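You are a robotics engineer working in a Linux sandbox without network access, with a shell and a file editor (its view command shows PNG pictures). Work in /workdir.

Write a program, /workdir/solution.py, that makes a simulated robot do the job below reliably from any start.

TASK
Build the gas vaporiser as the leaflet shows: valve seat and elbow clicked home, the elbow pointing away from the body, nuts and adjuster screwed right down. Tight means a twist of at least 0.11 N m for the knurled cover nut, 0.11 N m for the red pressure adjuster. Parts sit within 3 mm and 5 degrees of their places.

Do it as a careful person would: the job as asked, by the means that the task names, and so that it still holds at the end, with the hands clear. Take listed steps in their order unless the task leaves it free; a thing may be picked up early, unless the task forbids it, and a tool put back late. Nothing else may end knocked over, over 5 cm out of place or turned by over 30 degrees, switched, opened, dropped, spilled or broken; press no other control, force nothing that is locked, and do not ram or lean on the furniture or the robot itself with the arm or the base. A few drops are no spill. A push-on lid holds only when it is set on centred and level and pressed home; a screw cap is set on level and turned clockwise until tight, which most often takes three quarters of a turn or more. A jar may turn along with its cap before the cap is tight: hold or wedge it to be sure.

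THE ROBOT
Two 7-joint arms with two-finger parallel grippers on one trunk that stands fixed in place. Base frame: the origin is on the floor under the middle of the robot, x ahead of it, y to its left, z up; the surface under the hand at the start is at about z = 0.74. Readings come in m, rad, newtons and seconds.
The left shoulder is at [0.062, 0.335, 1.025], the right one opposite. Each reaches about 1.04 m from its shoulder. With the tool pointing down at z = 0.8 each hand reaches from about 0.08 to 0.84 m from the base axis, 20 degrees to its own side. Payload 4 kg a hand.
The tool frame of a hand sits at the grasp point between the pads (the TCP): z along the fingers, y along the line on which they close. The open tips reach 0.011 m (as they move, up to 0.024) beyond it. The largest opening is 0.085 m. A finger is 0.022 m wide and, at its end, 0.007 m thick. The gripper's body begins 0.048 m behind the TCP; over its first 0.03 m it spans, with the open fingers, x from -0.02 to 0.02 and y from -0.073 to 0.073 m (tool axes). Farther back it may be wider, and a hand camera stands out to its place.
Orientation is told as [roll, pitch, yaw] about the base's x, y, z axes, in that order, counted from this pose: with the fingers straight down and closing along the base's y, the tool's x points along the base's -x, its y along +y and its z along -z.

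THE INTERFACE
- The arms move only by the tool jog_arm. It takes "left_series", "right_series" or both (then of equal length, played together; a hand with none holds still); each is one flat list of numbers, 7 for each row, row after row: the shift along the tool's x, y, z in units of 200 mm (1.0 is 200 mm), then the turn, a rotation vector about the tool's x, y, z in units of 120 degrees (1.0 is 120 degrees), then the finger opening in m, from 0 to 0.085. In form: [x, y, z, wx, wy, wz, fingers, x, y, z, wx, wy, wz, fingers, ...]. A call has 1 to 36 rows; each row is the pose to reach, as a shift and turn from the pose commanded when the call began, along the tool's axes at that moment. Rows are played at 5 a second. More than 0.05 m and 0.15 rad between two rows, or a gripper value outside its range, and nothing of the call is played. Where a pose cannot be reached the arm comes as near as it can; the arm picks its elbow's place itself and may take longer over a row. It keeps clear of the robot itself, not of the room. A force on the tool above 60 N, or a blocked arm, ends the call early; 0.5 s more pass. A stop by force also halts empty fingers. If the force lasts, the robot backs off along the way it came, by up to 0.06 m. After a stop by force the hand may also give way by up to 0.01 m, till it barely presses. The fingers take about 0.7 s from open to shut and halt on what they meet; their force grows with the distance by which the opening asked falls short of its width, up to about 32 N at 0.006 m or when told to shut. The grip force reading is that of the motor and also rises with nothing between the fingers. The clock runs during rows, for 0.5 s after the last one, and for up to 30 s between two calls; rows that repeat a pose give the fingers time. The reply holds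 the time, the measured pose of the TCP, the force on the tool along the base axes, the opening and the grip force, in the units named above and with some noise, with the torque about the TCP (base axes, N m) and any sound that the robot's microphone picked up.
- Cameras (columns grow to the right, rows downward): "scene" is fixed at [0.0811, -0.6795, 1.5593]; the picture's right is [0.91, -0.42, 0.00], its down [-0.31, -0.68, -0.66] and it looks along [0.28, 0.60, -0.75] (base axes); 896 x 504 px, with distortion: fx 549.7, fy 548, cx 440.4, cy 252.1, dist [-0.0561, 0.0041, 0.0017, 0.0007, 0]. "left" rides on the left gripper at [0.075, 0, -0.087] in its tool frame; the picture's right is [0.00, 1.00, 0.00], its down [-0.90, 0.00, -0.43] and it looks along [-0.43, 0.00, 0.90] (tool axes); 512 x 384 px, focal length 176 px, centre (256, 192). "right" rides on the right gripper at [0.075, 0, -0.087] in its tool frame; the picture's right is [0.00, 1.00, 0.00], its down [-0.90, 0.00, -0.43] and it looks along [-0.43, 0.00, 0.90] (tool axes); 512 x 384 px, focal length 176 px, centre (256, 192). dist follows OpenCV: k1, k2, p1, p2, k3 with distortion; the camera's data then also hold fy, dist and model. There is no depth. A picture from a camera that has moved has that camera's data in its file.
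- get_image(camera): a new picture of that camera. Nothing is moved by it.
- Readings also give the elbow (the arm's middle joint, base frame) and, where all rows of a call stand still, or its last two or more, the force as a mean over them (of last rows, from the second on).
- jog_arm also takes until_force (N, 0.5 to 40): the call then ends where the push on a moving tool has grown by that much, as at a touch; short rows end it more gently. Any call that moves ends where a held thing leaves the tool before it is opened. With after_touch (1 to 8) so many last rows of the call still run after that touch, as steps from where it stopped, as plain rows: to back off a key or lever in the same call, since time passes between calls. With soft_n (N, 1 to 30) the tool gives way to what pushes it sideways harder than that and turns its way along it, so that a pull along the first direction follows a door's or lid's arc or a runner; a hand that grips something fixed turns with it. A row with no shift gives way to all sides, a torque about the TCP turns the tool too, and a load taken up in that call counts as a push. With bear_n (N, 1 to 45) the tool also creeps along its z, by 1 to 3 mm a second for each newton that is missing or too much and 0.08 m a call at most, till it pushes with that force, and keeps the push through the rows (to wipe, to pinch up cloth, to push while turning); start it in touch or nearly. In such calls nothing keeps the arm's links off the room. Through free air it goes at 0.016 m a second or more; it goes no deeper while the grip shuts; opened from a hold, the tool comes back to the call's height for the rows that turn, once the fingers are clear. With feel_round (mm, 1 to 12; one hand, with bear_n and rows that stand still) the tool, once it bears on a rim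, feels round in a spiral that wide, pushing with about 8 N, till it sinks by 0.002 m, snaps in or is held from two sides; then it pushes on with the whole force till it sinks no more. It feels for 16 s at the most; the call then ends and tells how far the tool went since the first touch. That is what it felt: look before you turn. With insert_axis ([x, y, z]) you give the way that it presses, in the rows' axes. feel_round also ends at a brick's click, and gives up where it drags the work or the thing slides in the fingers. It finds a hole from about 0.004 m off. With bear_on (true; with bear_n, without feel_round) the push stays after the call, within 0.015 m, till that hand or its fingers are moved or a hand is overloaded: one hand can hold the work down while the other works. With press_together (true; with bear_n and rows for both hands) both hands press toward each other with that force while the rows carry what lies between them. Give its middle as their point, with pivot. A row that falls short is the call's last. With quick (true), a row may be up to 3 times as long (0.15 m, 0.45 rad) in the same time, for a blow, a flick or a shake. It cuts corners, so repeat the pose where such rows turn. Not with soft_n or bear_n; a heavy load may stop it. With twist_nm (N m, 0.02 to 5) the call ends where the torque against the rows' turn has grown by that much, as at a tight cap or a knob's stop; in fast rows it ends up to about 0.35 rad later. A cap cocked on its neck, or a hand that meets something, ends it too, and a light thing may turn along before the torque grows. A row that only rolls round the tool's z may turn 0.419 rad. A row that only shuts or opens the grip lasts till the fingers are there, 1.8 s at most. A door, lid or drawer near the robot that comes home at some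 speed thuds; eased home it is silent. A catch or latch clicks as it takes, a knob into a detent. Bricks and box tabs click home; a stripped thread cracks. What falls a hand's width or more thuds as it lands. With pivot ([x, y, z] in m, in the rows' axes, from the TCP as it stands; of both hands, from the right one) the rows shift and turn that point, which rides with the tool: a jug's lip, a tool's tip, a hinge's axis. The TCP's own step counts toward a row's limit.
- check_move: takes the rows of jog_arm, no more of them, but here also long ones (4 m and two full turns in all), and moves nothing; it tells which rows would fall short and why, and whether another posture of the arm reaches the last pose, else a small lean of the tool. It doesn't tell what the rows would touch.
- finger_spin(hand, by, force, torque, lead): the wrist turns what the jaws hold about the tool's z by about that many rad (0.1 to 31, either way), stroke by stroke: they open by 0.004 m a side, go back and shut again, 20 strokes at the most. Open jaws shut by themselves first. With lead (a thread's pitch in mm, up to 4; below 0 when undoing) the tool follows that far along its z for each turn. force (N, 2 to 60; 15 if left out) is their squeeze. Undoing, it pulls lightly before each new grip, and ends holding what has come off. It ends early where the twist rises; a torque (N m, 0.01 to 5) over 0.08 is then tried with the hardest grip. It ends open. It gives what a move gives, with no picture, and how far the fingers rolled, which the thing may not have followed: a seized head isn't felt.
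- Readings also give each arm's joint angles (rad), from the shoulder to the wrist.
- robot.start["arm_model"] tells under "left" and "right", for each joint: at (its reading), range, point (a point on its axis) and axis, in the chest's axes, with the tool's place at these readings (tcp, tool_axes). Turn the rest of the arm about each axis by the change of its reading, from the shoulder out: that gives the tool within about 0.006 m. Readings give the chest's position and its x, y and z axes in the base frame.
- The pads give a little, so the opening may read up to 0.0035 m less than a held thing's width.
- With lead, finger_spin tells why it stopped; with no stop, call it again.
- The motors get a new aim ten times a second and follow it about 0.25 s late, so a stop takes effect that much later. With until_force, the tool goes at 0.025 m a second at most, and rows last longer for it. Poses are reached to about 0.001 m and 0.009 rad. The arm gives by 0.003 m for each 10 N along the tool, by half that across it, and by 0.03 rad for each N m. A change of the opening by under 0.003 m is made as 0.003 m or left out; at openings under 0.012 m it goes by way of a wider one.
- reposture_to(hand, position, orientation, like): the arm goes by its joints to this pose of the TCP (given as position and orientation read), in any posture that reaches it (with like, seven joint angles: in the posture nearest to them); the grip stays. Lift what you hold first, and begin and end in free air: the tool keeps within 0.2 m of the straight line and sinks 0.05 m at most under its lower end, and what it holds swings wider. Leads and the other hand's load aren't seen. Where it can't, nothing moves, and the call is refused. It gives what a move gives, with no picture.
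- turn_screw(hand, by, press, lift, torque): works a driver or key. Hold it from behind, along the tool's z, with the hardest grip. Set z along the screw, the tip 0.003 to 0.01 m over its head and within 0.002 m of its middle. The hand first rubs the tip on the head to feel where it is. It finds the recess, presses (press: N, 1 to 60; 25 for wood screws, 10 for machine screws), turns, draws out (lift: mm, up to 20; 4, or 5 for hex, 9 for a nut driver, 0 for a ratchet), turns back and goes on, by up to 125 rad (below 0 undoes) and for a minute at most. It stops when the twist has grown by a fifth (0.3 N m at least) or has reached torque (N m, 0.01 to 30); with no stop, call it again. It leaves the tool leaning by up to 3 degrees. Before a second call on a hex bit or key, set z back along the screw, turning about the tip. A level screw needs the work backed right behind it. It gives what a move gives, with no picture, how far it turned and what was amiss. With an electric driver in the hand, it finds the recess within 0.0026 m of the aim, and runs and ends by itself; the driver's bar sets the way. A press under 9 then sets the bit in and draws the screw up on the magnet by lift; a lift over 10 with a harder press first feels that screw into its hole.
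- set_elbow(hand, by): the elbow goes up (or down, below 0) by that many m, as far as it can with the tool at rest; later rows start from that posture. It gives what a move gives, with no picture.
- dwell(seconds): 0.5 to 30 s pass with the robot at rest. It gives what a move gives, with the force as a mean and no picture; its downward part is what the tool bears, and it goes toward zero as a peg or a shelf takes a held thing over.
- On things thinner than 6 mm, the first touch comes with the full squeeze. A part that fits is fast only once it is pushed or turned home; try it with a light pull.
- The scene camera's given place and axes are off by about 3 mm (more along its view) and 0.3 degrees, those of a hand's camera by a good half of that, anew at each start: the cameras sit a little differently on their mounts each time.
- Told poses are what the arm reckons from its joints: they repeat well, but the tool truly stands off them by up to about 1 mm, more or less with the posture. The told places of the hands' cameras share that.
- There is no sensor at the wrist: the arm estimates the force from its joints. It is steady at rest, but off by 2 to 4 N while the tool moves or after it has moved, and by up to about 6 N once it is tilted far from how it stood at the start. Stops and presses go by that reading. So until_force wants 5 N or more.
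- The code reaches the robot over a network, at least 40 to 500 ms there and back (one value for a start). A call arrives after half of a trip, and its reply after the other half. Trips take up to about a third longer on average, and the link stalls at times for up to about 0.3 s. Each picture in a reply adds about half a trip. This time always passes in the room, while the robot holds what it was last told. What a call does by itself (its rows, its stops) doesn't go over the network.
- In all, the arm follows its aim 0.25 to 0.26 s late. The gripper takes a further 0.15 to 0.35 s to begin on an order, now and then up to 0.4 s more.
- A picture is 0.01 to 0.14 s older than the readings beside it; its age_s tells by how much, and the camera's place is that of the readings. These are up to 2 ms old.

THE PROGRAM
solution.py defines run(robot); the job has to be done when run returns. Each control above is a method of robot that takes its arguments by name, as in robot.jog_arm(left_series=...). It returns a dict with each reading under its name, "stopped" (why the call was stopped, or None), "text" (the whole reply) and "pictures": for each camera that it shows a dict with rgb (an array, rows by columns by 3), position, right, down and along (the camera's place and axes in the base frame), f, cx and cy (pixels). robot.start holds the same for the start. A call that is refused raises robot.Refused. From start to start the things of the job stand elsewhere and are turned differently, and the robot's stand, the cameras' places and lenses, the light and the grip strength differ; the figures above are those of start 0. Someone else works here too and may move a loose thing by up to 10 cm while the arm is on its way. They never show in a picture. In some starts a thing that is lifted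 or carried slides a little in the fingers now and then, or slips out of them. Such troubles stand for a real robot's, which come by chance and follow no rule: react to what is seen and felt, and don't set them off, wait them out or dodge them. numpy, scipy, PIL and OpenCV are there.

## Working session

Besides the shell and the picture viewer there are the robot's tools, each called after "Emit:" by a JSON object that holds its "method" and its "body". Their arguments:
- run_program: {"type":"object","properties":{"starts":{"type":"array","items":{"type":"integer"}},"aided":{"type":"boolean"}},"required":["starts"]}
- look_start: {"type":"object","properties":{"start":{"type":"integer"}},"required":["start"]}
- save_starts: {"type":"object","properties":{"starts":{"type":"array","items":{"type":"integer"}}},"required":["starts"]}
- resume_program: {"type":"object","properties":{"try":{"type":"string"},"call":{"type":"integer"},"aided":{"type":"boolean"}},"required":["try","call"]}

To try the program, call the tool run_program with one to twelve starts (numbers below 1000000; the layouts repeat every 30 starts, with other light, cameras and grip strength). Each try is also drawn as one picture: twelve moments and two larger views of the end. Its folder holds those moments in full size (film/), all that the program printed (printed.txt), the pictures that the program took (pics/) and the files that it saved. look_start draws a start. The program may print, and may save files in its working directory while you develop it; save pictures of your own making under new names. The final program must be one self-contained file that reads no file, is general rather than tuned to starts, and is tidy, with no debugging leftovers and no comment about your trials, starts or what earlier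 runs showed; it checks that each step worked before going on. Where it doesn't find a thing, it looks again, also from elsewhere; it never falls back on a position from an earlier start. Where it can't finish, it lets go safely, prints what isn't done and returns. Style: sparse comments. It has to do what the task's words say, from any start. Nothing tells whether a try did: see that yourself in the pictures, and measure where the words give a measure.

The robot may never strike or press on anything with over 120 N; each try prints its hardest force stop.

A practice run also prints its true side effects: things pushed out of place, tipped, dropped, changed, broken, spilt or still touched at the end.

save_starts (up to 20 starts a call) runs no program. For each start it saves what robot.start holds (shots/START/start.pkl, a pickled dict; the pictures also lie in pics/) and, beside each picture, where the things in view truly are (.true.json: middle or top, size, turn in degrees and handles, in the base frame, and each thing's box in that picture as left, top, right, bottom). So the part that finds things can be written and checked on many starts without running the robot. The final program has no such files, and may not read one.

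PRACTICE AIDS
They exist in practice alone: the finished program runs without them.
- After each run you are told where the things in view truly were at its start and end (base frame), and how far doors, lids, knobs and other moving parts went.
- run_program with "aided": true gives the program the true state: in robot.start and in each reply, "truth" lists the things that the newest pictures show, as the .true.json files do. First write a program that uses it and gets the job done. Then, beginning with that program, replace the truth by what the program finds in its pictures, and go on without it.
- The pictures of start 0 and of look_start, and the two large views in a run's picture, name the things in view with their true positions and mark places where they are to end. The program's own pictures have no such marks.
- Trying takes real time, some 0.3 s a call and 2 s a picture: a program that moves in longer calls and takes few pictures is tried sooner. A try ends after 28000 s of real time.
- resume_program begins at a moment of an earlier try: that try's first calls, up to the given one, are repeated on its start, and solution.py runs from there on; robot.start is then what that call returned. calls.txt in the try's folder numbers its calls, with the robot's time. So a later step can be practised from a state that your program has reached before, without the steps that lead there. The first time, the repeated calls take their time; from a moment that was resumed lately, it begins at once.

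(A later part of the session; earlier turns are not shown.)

View /workdir/v/m0.png

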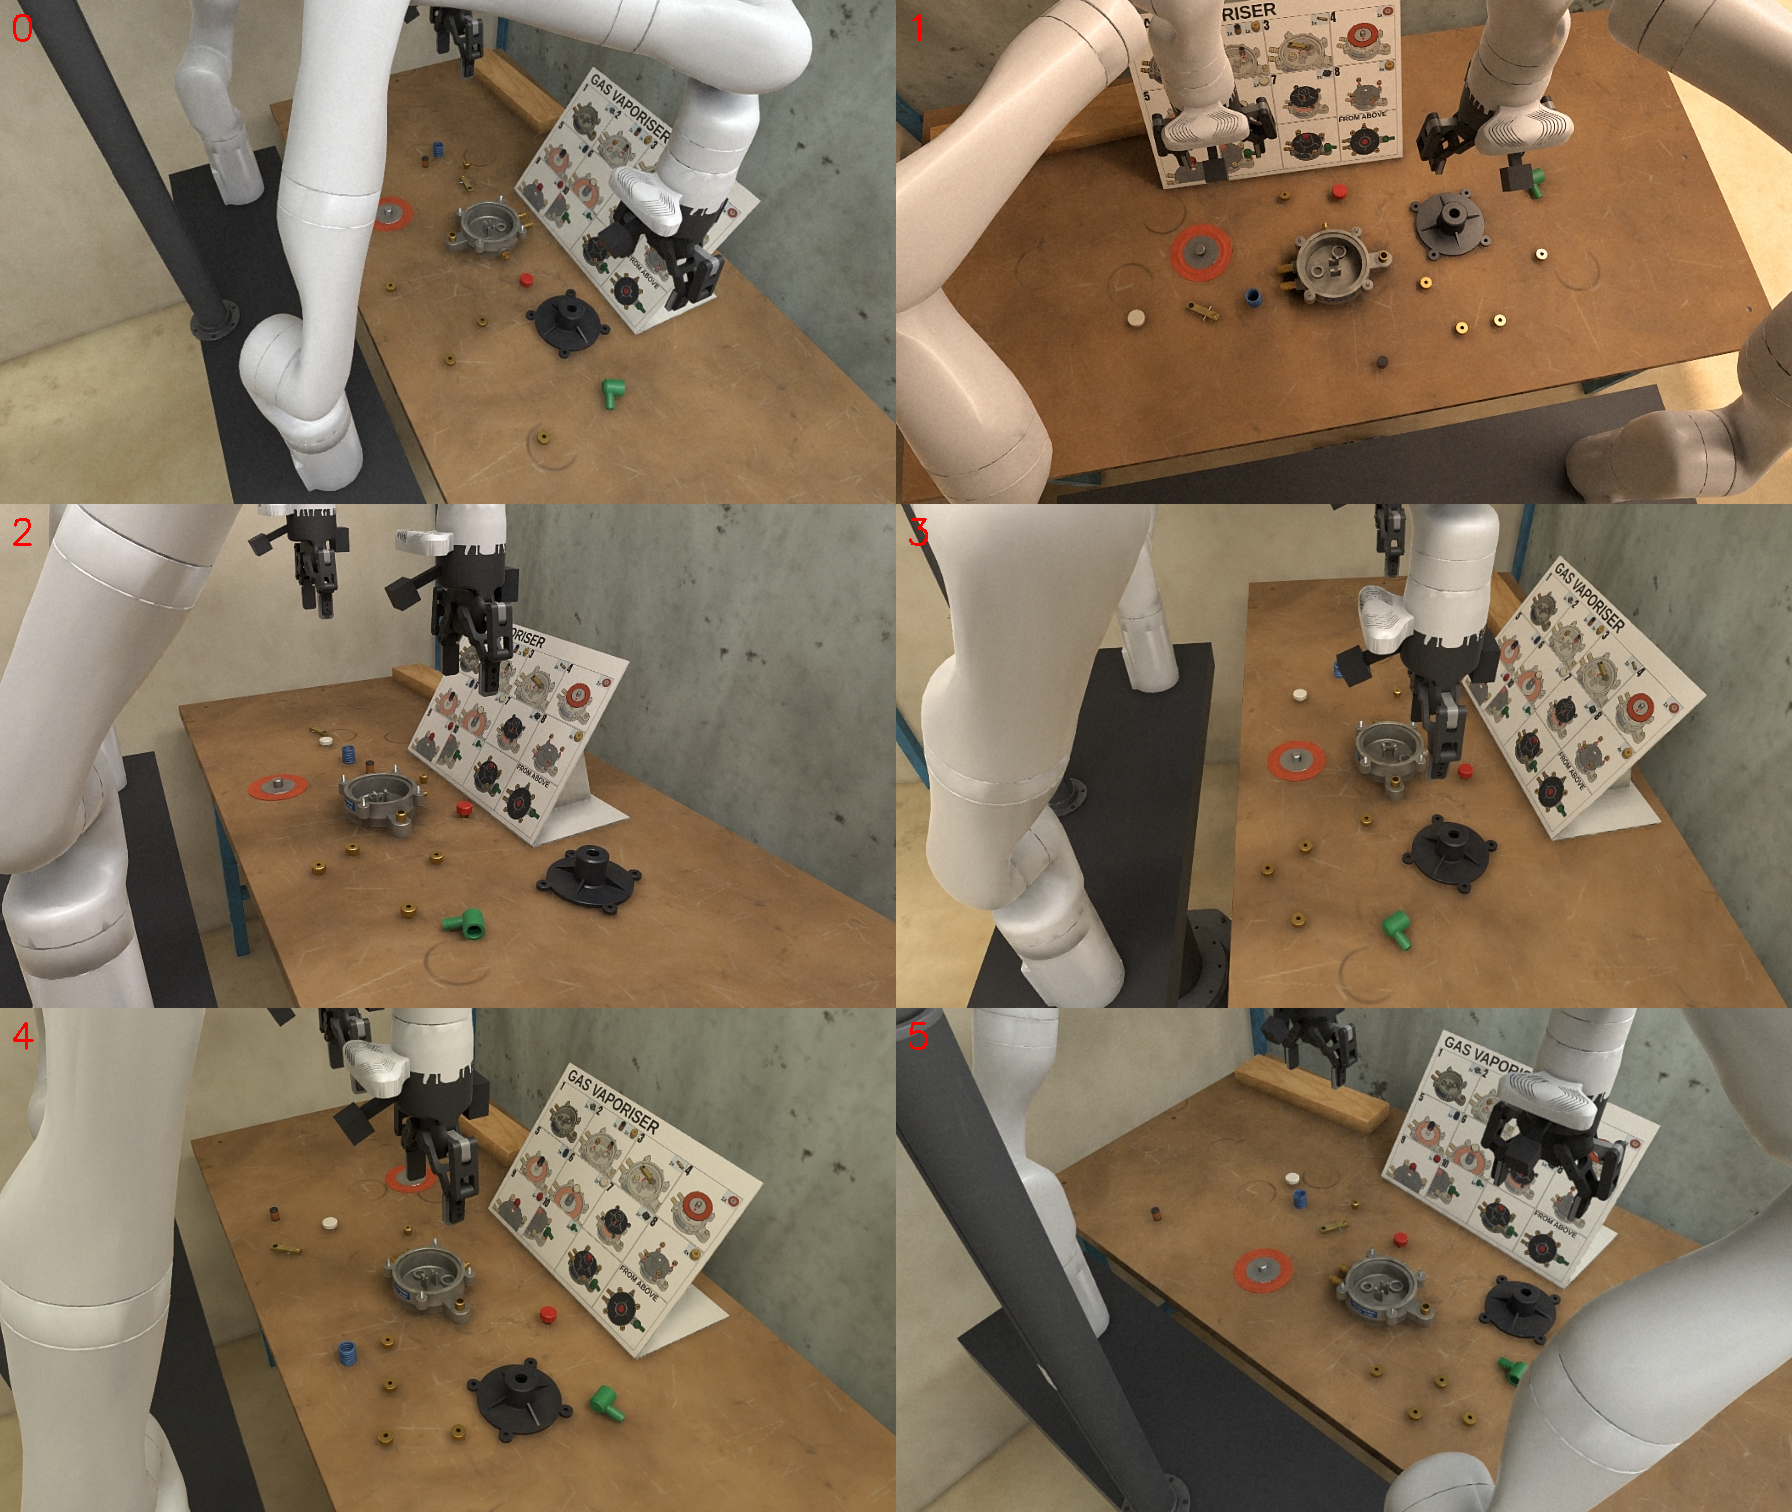

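View /workdir/v/m1.png

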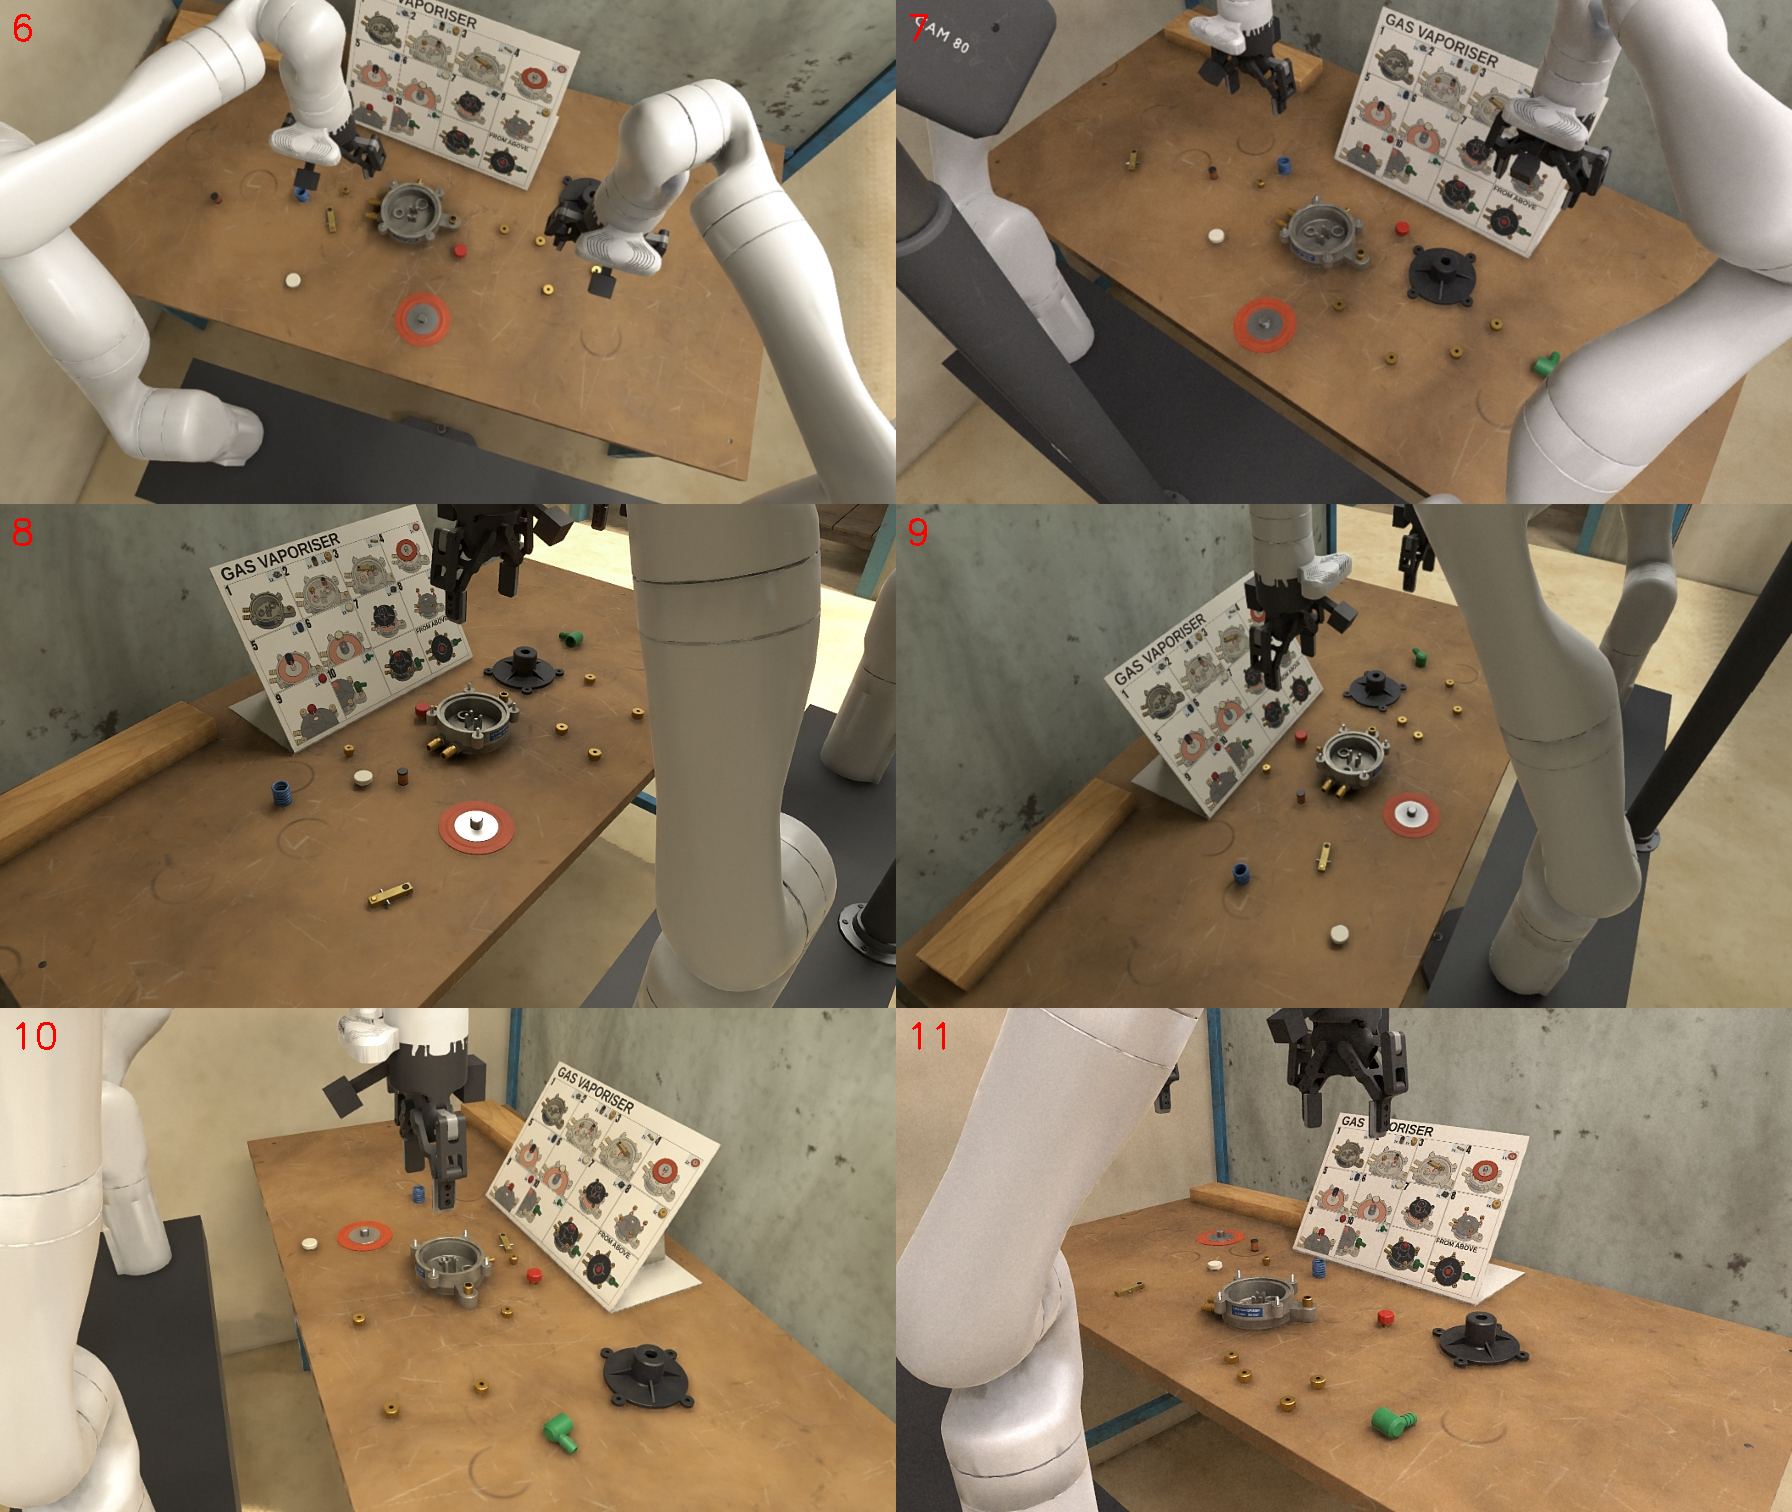

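```bash
cd /workdir; mkdir -p dev; cat > dev/base.py <<'E'
import numpy as np, cv2, pickle, json
from scipy.spatial.transform import Rotation as Rot

R0 = np.diag([-1.0, 1.0, -1.0])
CAM_P = np.array([0.075, 0, -0.087])
UP = np.array([0, 0, 1.0])

def rz(a): return Rot.from_rotvec([0, 0, a]).as_matrix()
def ry(a): return Rot.from_rotvec([0, a, 0]).as_matrix()
def rx(a): return Rot.from_rotvec([a, 0, 0]).as_matrix()
def down(yaw=0, pitch=0): return rz(yaw) @ ry(-pitch) @ R0
def wrap(a): return (a + np.pi) % (2 * np.pi) - np.pi

class Rig:
    def __init__(s, robot):
        s.r = robot; s.last = robot.start
        s.w = {h: min(0.085, robot.start[h + '_width']) for h in ('left', 'right')}
        s.n = 0
    def pose(s, h):
        return np.array(s.last[h + '_position']), Rot.from_euler('xyz', s.last[h + '_orientation']).as_matrix() @ R0
    def rows(s, h, p, R, w=None, step=0.04, astep=0.13, hold=0):
        p0, Ra = s.pose(h)
        if R is None: R = Ra
        if w is None: w = s.w[h]
        d = Ra.T @ (np.array(p) - p0); v = Rot.from_matrix(Ra.T @ R).as_rotvec()
        n = int(max(1, np.ceil(np.linalg.norm(d) / step), np.ceil(np.linalg.norm(v) / astep)))
        return [list(d * k / 0.2) + list(v * k / np.radians(120)) + [w] for k in list(np.arange(1, n + 1) / n) + [1] * hold]
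    def go(s, h, p, R=None, w=None, step=0.04, astep=0.13, hold=0, **kw):
        if R is None: R = s.pose(h)[1]
        while True:
            rows = s.rows(h, p, R, w, step, astep, hold)
            s.last = s.r.jog_arm(**{h + '_series': [float(x) for r in rows[:36] for x in r]}, **kw)
            if w is not None: s.w[h] = w
            if len(rows) <= 36 or s.last['stopped']: break
        if s.last['stopped']: print('stopped', s.last['stopped'])
        return s.last
    def grip(s, h, w, n=1):
        s.w[h] = w
        s.last = s.r.jog_arm(**{h + '_series': [0, 0, 0, 0, 0, 0, w] * n})
        return s.last
    def snap(s, cam, name=None):
        r = s.r.get_image(camera=cam)
        pic = r['pictures'][cam]
        s.n += 1
        if name:
            pickle.dump(dict(pic=pic, truth=r.get('truth'), pose={h: s.pose(h) for h in ('left', 'right')}), open(name + '.pkl', 'wb'))
        return pic
    def things(s):
        t = s.r.start['truth']
        return t
E
cat > dev/e1.py <<'E'
def run(robot):
    g = Rig(robot)
    print(robot.start['truth'])
    h='left'
    g.go('right',[0.4,-0.45,1.05],down())
    print(g.last['text']); print(g.last.keys(), g.last['pictures'].keys() if 'pictures' in g.last else None)
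    c=np.array([0.802,0.062]); yaw=np.radians(-84+90)
    Z=rz(yaw)
    R=down(yaw,np.radians(37))
    for i,v in enumerate((0.225,0.145,0.085)):
        for j,u in enumerate((0.15,0.05,-0.05,-0.15)):
            if i%2: u=-u; j=3-j
            f=np.array([c[0],c[1],0.742])+Z@np.array([-0.096+v*0.46,u,v*0.89])
            cam=f+Z@np.array([-0.89,0,0.46])*0.145
            g.go(h,cam-R@CAM_P,R,hold=1)
            g.snap(h,f'leaf{i}{j}')
    r=robot.get_image(camera='left'); print(r.keys()); print(r['text'])
E
cat dev/base.py dev/e1.py > solution.py
```

```text
(no output)
```

Emit:
{"method": "run_program", "body": {"starts": [3], "aided": true}}

```text
start 3: the program ran to its end; ended at 29 s after 26 calls; force stops 0; side effects: none; picture: runs/003_start3/film.png
truly, at the start (base frame, m): vaporiser body middle [0.514, 0.04, 0.768], turned -92.0 degrees; bronze filter thimble middle [0.609, 0.237, 0.751], turned 152.0 degrees; valve rocker middle [0.659, 0.358, 0.745], turned 72.0 degrees; orange bossed diaphragm middle [0.342, 0.06, 0.749], turned -178.0 degrees; blue main spring middle [0.44, 0.311, 0.755], turned -2.0 degrees; nylon spring seat middle [0.355, 0.239, 0.747], turned -144.0 degrees; black tower cover middle [0.565, -0.167, 0.764], turned 140.0 degrees; brass valve seat middle [0.547, 0.228, 0.748], turned 89.0 degrees; knurled cover nut middle [0.447, -0.095, 0.746], turned 35.0 degrees; knurled cover nut middle [0.348, -0.141, 0.746], turned -16.0 degrees; knurled cover nut middle [0.291, -0.178, 0.746], turned 130.0 degrees; knurled cover nut middle [0.333, -0.266, 0.746], turned -84.0 degrees; red pressure adjuster middle [0.626, -0.007, 0.751], turned -5.0 degrees; green outlet elbow middle [0.468, -0.296, 0.751],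 turned -59.0 degrees; vaporiser leaflet middle [0.802, 0.062, 0.873], turned -84.0 degrees
truly, at the end (base frame, m): vaporiser body middle [0.514, 0.04, 0.768], turned -92.0 degrees; bronze filter thimble middle [0.609, 0.237, 0.751], turned 152.0 degrees; orange bossed diaphragm middle [0.342, 0.06, 0.749], turned -178.0 degrees; nylon spring seat middle [0.355, 0.239, 0.747], turned -144.0 degrees; black tower cover middle [0.565, -0.167, 0.764], turned 140.0 degrees; knurled cover nut middle [0.447, -0.095, 0.746], turned 35.0 degrees; knurled cover nut middle [0.348, -0.141, 0.746], turned -16.0 degrees; knurled cover nut middle [0.291, -0.178, 0.746], turned 130.0 degrees; knurled cover nut middle [0.333, -0.266, 0.746], turned -84.0 degrees; red pressure adjuster middle [0.626, -0.007, 0.751], turned -5.0 degrees; green outlet elbow middle [0.468, -0.296, 0.751], turned -59.0 degrees; vaporiser leaflet middle [0.802, 0.062, 0.873], turned -84.0 degrees
ass valve seat', 'centre': [0.547, 0.228, 0.748], 'size': [0.016, 0.016, 0.016], 'yaw': 89.0, 'tilt': 0, 'foot_top_z': [0.74, 0.756]}, {'name': 'knurled cover nut', 'centre': [0.447, -0.095, 0.746], 'size': [0.02, 0.02, 0.013], 'yaw': 35.0, 'tilt': 0, 'foot_top_z': [0.74, 0.753]}, {'name': 'knurled cover nut', 'centre': [0.348, -0.141, 0.746], 'size': [0.02, 0.02, 0.013], 'yaw': -16.0, 'tilt': 0, 'foot_top_z': [0.74, 0.753]}, {'name': 'knurled cover nut', 'centre': [0.291, -0.178, 0.746], 'size': [0.02, 0.02, 0.013], 'yaw': 130.0, 'tilt': 0, 'foot_top_z': [0.74, 0.753]}, {'name': 'knurled cover nut', 'centre': [0.333, -0.266, 0.746], 'size': [0.02, 0.02, 0.013], 'yaw': -84.0, 'tilt': 0, 'foot_top_z': [0.74, 0.753]}, {'name': 'red pressure adjuster', 'centre': [0.626, -0.007, 0.751], 'size': [0.026, 0.026, 0.022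], 'yaw': -5.0, 'tilt': 0, 'foot_top_z': [0.74, 0.762]}, {'name': 'green outlet elbow', 'centre': [0.468, -0.296, 0.751], 'size': [0.049, 0.026, 0.032], 'yaw': -59.0, 'tilt': 90, 'foot_top_z': [0.734, 0.768]}, {'name': 'vaporiser leaflet', 'centre': [0.802, 0.062, 0.873], 'size': [0.42, 0.193, 0.265], 'yaw': -84.0, 'tilt': 0, 'foot_top_z': [0.74, 1.005]}]
time: 1.9
left_position: [0.5067, 0.196, 1.0487]
left_orientation: [0.0, -0.002, 0.002]
left_contact_force: [0.2, -1.0, 0.2]
left_ft_torque: [0.06, 0.09, -0.02]
left_width: 0.0852
left_grip_force: 0.1
left_joint angles: [-0.094, 0.449, -0.611, 1.356, 0.255, 1.414, 2.632]
left_elbow: [0.2381, 0.3529, 1.405]
right_position: [0.3996, -0.4506, 1.0504]
right_orientation: [0.004, -0.005, 0.002]
right_contact_force: [-1.1, -2.6, 0.6]
right_ft_torque: [0.34, 0.01, -0.02]
right_width: 0.0852
right_grip_force: 0.1
right_joint angles: [-1.339, 0.525, -1.522, 1.672, 0.525, 1.454, 2.901]
right_elbow: [0.096, -0.5331, 1.3922]
right joints allow a turn about the tool's z of: [6.283, -0.698]
chest position: [-0.0001, 0.0001, 1.0249]
chest axes: [[1.0, -0.0001, 0.0], [0.0001, 1.0, 0.0], [0.0, 0.0, 1.0]]
dict_keys(['stopped', 'text', 'time', 'left_position', 'left_orientation', 'left_contact_force', 'left_ft_torque', 'left_width', 'left_grip_force', 'left_joint angles', 'left_elbow', 'right_position', 'right_orientation', 'right_contact_force', 'right_ft_torque', 'right_width', 'right_grip_force', 'right_joint angles', 'right_elbow', "right joints allow a turn about the tool's z of", 'chest position', 'chest axes', 'truth', 'pictures']) dict_keys([])
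dict_keys(['stopped', 'text', 'taken', 'truth', 'pictures'])
taken
```

```bash
cd /workdir; ls runs/003_start3 runs/003_start3/*/ | head -80; cat runs/003_start3/calls.txt | cut -c1-200 | head -5; python3 - <<'E'
import pickle,cv2,numpy as np,glob
c=np.array([0.802,0.062]); yaw=np.radians(6)
Z=np.array([[np.cos(yaw),-np.sin(yaw),0],[np.sin(yaw),np.cos(yaw),0],[0,0,1]])
for i in range(3):
    ims=[]
    for j in range(4):
        f=glob.glob(f'runs/003_start3/**/leaf{i}{j}.pkl',recursive=True)[0]
        d=pickle.load(open(f,'rb'))
        im=d['pic']['rgb'][:,:,::-1]
        ims.append(cv2.resize(im[60:280,156:356],None,fx=4,fy=4,interpolation=cv2.INTER_CUBIC))
    cv2.imwrite(f'v/l{i}.png',np.vstack([np.hstack(ims[:2]),np.hstack(ims[2:])]))
E
```

```text
runs/003_start3:
calls.txt
film
film.png
leaf00.pkl
leaf01.pkl
leaf02.pkl
leaf03.pkl
leaf10.pkl
leaf11.pkl
leaf12.pkl
leaf13.pkl
leaf20.pkl
leaf21.pkl
leaf22.pkl
leaf23.pkl
pics
printed.txt
solution.py

runs/003_start3/film/:
00_0s.png
01_0s.png
02_7s.png
03_7s.png
04_12s.png
05_12s.png
06_19s.png
07_19s.png
08_24s.png
09_24s.png
10_29s.png
11_29s.png

runs/003_start3/pics/:
000_left.json
000_left.png
000_right.json
000_right.png
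000_scene.json
000_scene.png
003_left.json
003_left.png
006_left.json
006_left.png
008_left.json
008_left.png
010_left.json
010_left.png
013_left.json
013_left.png
015_left.json
015_left.png
018_left.json
018_left.png
020_left.json
020_left.png
022_left.json
022_left.png
025_left.json
025_left.png
027_left.json
027_left.png
029_left.json
029_left.png
030_left.json
030_left.png
1 1.9 s jog_arm
2 4.2 s jog_arm
3 4.4 s get_image
4 6.8 s jog_arm
5 7.0 s get_image
```

View /workdir/v/l0.png

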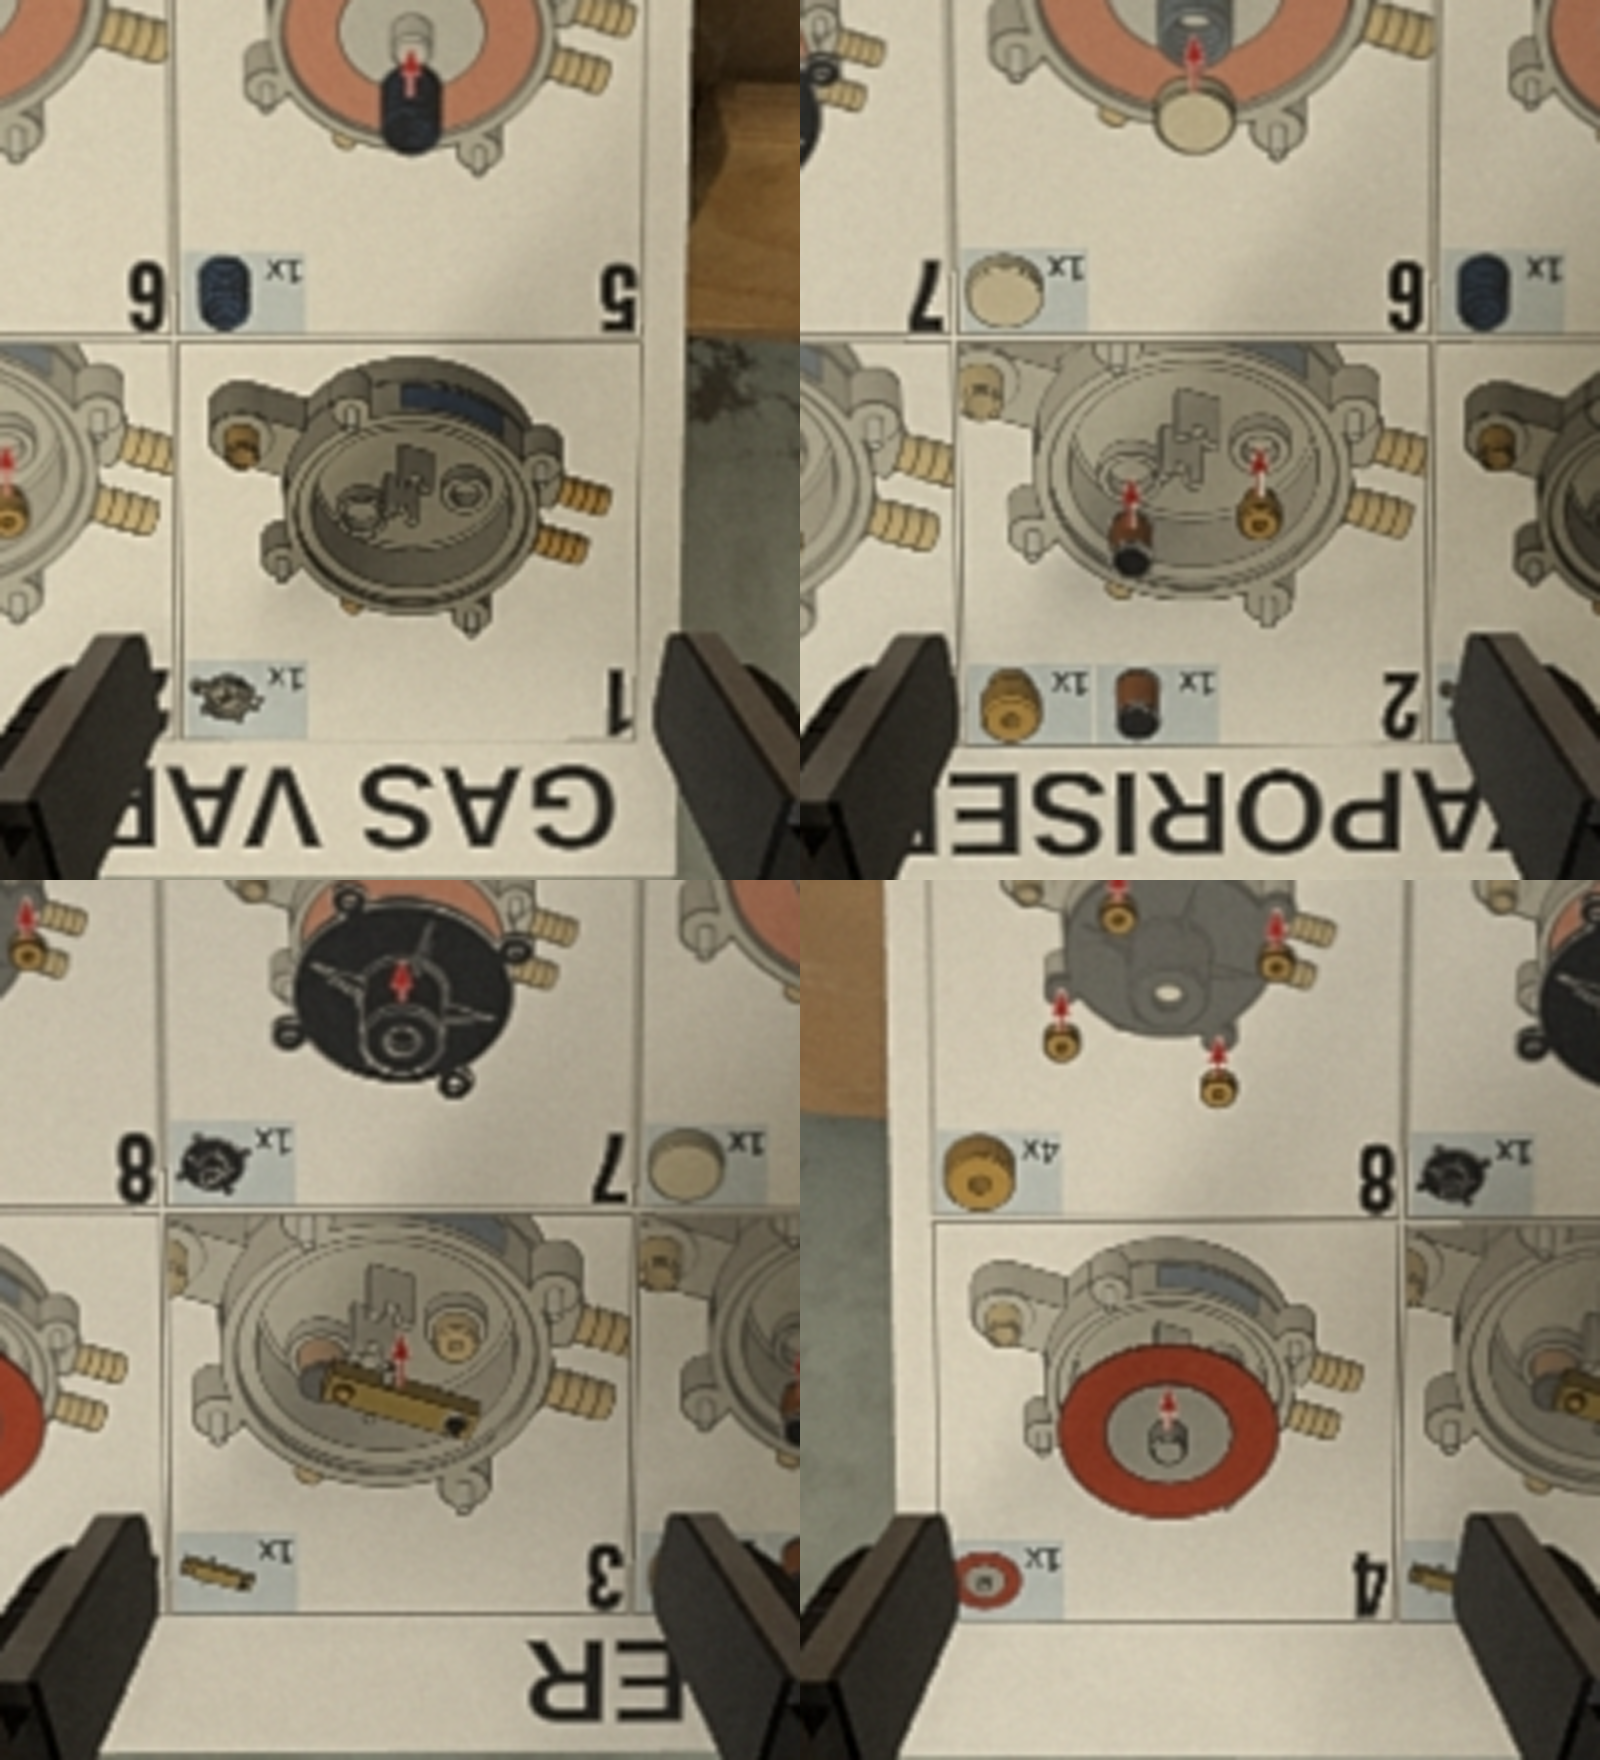

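```bash
cd /workdir; python3 - <<'E'
import pickle,cv2,numpy as np,glob
ims=[]
for j in range(4):
    d=pickle.load(open(f'runs/003_start3/leaf2{j}.pkl','rb'))
    im=d['pic']['rgb'][:,:,::-1]
    ims.append(cv2.resize(im[70:205,186:326][::-1,::-1],None,fx=4,fy=4,interpolation=cv2.INTER_CUBIC))
cv2.imwrite(f'v/l2.png',np.vstack([np.hstack(ims[:2]),np.hstack(ims[2:])]))
E
```

```text
(no output)
```

View /workdir/v/l2.png

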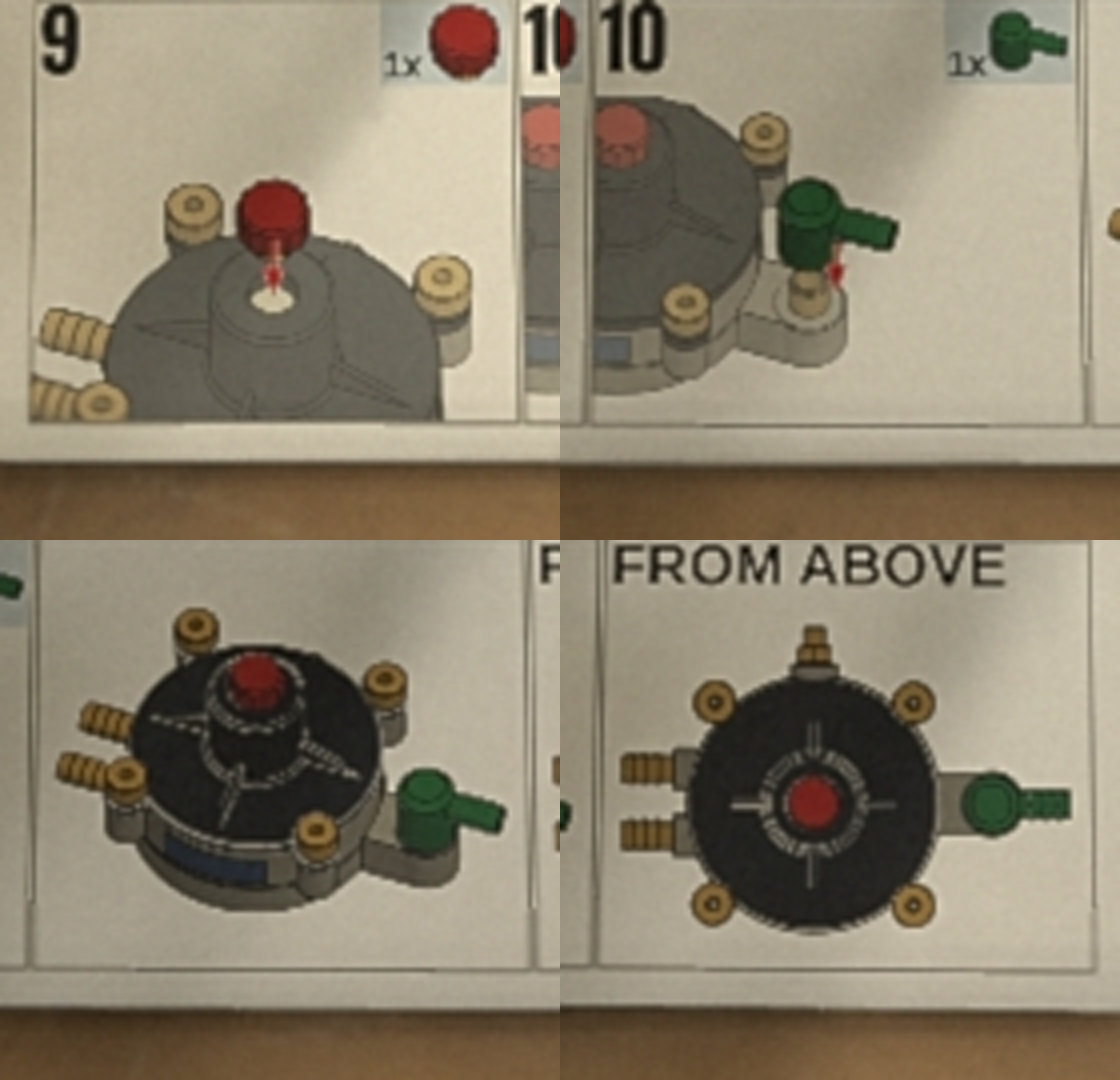

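```bash
cd /workdir; cat > dev/e2.py <<'E'
def run(robot):
    g = Rig(robot)
    T={}
    for t in robot.start['truth']: T.setdefault(t['name'],[]).append(t)
    h='left'
    g.go('right',[0.35,-0.5,1.05],down())
    c=np.array([0.514,0.04+0.003,0.74])
    def view(h,p,yaw,pitch,dist,name,off=0):
        R=down(yaw,pitch)
        a=pitch+np.radians(25.5)-off
        d=rz(yaw)@np.array([np.sin(a),0,-np.cos(a)])
        cam=np.array(p)-d*dist
        tcp=cam-R@CAM_P
        p0=g.pose(h)[0]
        g.go(h,[tcp[0],tcp[1],max(0.86,tcp[2])],R)
        g.go(h,tcp,R,hold=2)
        print(name,tcp.round(3),g.pose(h)[0],g.last['left_joint angles'])
        g.snap(h,name)
        g.go(h,[tcp[0],tcp[1],max(0.86,tcp[2])],R)
    for i,y in enumerate((0,-90,-179,-90,0,90,170)):
        if i in (3,4): 
            g.go(h,[0.45,0.1,0.9],down(np.radians(y))); continue
        view(h,c+[0,0,0.02],np.radians(y),np.radians(-25.5),0.16,f'bodytop{i}')
    for i,y in enumerate((135,90,45,0,-45,-90,-135)):
        view(h,c+[0,0,0.03],np.radians(y),np.radians(0),0.14,f'bodyobl{i}',off=np.radians(-5))
    g.go(h,[0.45,0.1,0.9],down(np.radians(-45)))
    for nm,k in (('bronze filter thimble','filter'),('valve rocker','rocker'),('brass valve seat','seat'),('blue main spring','spring'),('nylon spring seat','nylon'),('orange bossed diaphragm','dia')):
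        p=np.array(T[nm][0]['centre'])
        view(h,p,0,0,0.11,k+'0',off=np.radians(25.5))
        view(h,p,np.radians(-90),np.radians(45),0.13,k+'1',off=np.radians(10))
E
cat dev/base.py dev/e2.py > solution.py
```

```text
(no output)
```

Emit:
{"method": "run_program", "body": {"starts": [3], "aided": true}}

```text
start 3: the program ran to its end; ended at 136 s after 100 calls; force stops 0; side effects: none; picture: runs/004_start3/film.png
truly, at the start (base frame, m): vaporiser body middle [0.514, 0.04, 0.768], turned -92.0 degrees; bronze filter thimble middle [0.609, 0.237, 0.751], turned 152.0 degrees; valve rocker middle [0.659, 0.358, 0.745], turned 72.0 degrees; orange bossed diaphragm middle [0.342, 0.06, 0.749], turned -178.0 degrees; blue main spring middle [0.44, 0.311, 0.755], turned -2.0 degrees; nylon spring seat middle [0.355, 0.239, 0.747], turned -144.0 degrees; black tower cover middle [0.565, -0.167, 0.764], turned 140.0 degrees; brass valve seat middle [0.547, 0.228, 0.748], turned 89.0 degrees; knurled cover nut middle [0.447, -0.095, 0.746], turned 35.0 degrees; knurled cover nut middle [0.348, -0.141, 0.746], turned -16.0 degrees; knurled cover nut middle [0.291, -0.178, 0.746], turned 130.0 degrees; knurled cover nut middle [0.333, -0.266, 0.746], turned -84.0 degrees; red pressure adjuster middle [0.626, -0.007, 0.751], turned -5.0 degrees; green outlet elbow middle [0.468, -0.296, 0.751], turned -59.0 degrees; vaporiser leaflet middle [0.802, 0.062, 0.873], turned -84.0 degrees
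truly, at the end (base frame, m): vaporiser body middle [0.514, 0.04, 0.768], turned -92.0 degrees; bronze filter thimble middle [0.609, 0.237, 0.751], turned 152.0 degrees; valve rocker middle [0.659, 0.358, 0.745], turned 72.0 degrees; orange bossed diaphragm middle [0.342, 0.06, 0.749], turned -178.0 degrees; black tower cover middle [0.565, -0.167, 0.764], turned 140.0 degrees; brass valve seat middle [0.547, 0.228, 0.748], turned 89.0 degrees; knurled cover nut middle [0.447, -0.095, 0.746], turned 35.0 degrees; knurled cover nut middle [0.348, -0.141, 0.746], turned -16.0 degrees; knurled cover nut middle [0.291, -0.178, 0.746], turned 130.0 degrees; knurled cover nut middle [0.333, -0.266, 0.746], turned -84.0 degrees; red pressure adjuster middle [0.626, -0.007, 0.751], turned -5.0 degrees; green outlet elbow middle [0.468, -0.296, 0.751], turned -59.0 degrees
bodytop0 [0.544 0.043 0.809] [0.5431 0.0426 0.8112] [0.274, 1.206, -0.538, 0.754, 0.258, 1.639, 2.522]
bodytop1 [0.514 0.013 0.809] [0.523  0.0243 0.8562] [0.377, 1.354, -1.361, 0.717, 1.246, 2.04, 3.065]
bodytop2 [0.484 0.042 0.809] [0.5187 0.0257 0.8551] [0.36, 1.37, -1.438, 0.789, 1.316, 2.053, 3.061]
bodytop5 [0.514 0.073 0.809] [0.5136 0.0727 0.8097] [-0.419, 1.346, -1.468, 1.735, 1.222, 1.011, 0.332]
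bodytop6 [0.484 0.048 0.809] [0.4834 0.048  0.8086] [0.499, 0.651, -0.309, 2.03, 1.382, 0.41, -1.82]
bodyobl0 [0.511 0.046 0.804] [0.5122 0.046  0.804 ] [0.079, 1.011, -0.935, 1.489, 0.881, 1.096, -0.426]
bodyobl1 [0.514 0.047 0.804] [0.5136 0.0471 0.8031] [0.028, 1.086, -1.077, 1.48, 0.998, 1.185, 0.302]
bodyobl2 [0.517 0.046 0.804] [0.5166 0.0458 0.8038] [-0.002, 1.175, -1.22, 1.457, 1.117, 1.302, 1.038]
bodyobl3 [0.518 0.043 0.804] [0.5178 0.0429 0.8042] [-0.021, 1.246, -1.337, 1.459, 1.218, 1.382, 1.777]
bodyobl4 [0.517 0.04  0.804] [0.5169 0.0405 0.8034] [-0.024, 1.304, -1.421, 1.452, 1.283, 1.456, 2.538]
bodyobl5 [0.514 0.039 0.804] [0.5152 0.0403 0.8584] [0.035, 1.531, -1.943, 1.408, 1.588, 1.941, 3.061]
bodyobl6 [0.511 0.04  0.804] [0.5138 0.041  0.8568] [0.054, 1.576, -2.012, 1.419, 1.648, 2.005, 3.061]
filter0 [0.684 0.237 0.774] [0.684  0.2377 0.7754] [-0.281, 1.468, -1.529, 1.054, 1.464, 1.583, 2.372]
filter1 [0.609 0.236 0.807] [0.6447 0.2359 0.8598] [-0.565, 1.646, -2.028, 1.456, 1.567, 1.595, 3.06]
rocker0 [0.734 0.358 0.768] [0.7337 0.3592 0.7677] [-0.351, 1.58, -1.777, 0.792, 1.728, 1.71, 2.714]
rocker1 [0.659 0.357 0.801] [0.7116 0.3577 0.8603] [-0.546, 1.55, -1.983, 1.07, 1.635, 1.712, 3.056]
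seat0 [0.622 0.228 0.771] [0.6218 0.228  0.7711] [-0.365, 1.471, -1.552, 1.339, 1.468, 1.573, 2.168]
seat1 [0.547 0.227 0.804] [0.5751 0.2273 0.8595] [-0.632, 1.775, -2.157, 1.717, 1.581, 1.665, 3.06]
spring0 [0.515 0.311 0.778] [0.5149 0.3113 0.7774] [-0.661, 1.485, -1.634, 1.792, 1.475, 1.613, 2.007]
spring1 [0.44  0.31  0.811] [0.4612 0.3097 0.8599] [-0.74, 2.012, -2.541, 2.023, 1.492, 2.051, 3.061]
nylon0 [0.43  0.239 0.77 ] [0.4296 0.239  0.7696] [-0.532, 1.501, -1.651, 2.049, 1.471, 1.607, 1.623]
nylon1 [0.355 0.238 0.803] [0.3615 0.2375 0.8617] [-0.62, 2.143, -2.712, 2.3, 1.297, 2.046, 3.058]
dia0 [0.417 0.06  0.772] [0.4172 0.0599 0.7715] [-0.065, 1.501, -1.634, 1.817, 1.482, 1.611, 1.384]
dia1 [0.342 0.059 0.805] [0.3409 0.059  0.8042] [-0.595, 1.868, -1.778, 2.367, 1.758, 1.147, 2.976]
```

```bash
cd /workdir; cat > dev/vw.py <<'E'
import pickle,cv2,numpy as np,glob,json
def proj(pic,P):
    d=np.asarray(P,float)-pic['position']
    z=d@pic['along']
    return np.stack([pic['cx']+pic['f']*(d@pic['right'])/z, pic['cy']+pic['f']*(d@pic['down'])/z],-1)
def crop(pic,P,r,s,gain=1.0):
    u,v=proj(pic,P)
    M=np.array([[s,0,-(u-r)*s],[0,s,-(v-r)*s]])
    im=cv2.warpAffine(pic['rgb'][:,:,::-1],M,(int(2*r*s),int(2*r*s)),flags=cv2.INTER_CUBIC)
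    return np.clip(im*gain,0,255).astype(np.uint8)
def load(f): return pickle.load(open(f,'rb'))
def grid(ims,n):
    ims=list(ims)
    while len(ims)%n: ims.append(np.zeros_like(ims[0]))
    return np.vstack([np.hstack(ims[i:i+n]) for i in range(0,len(ims),n)])
E
python3 - <<'E'
import sys; sys.path.insert(0,'dev')
from vw import *
ims=[crop(load(f'runs/004_start3/{n}.pkl')['pic'],[0.514,0.04,0.77],120,3.3,1.3) for n in ('bodytop0','bodytop5','bodyobl1','bodyobl3')]
cv2.imwrite('v/a.png',grid(ims,2))
E
```

```text
(no output)
```

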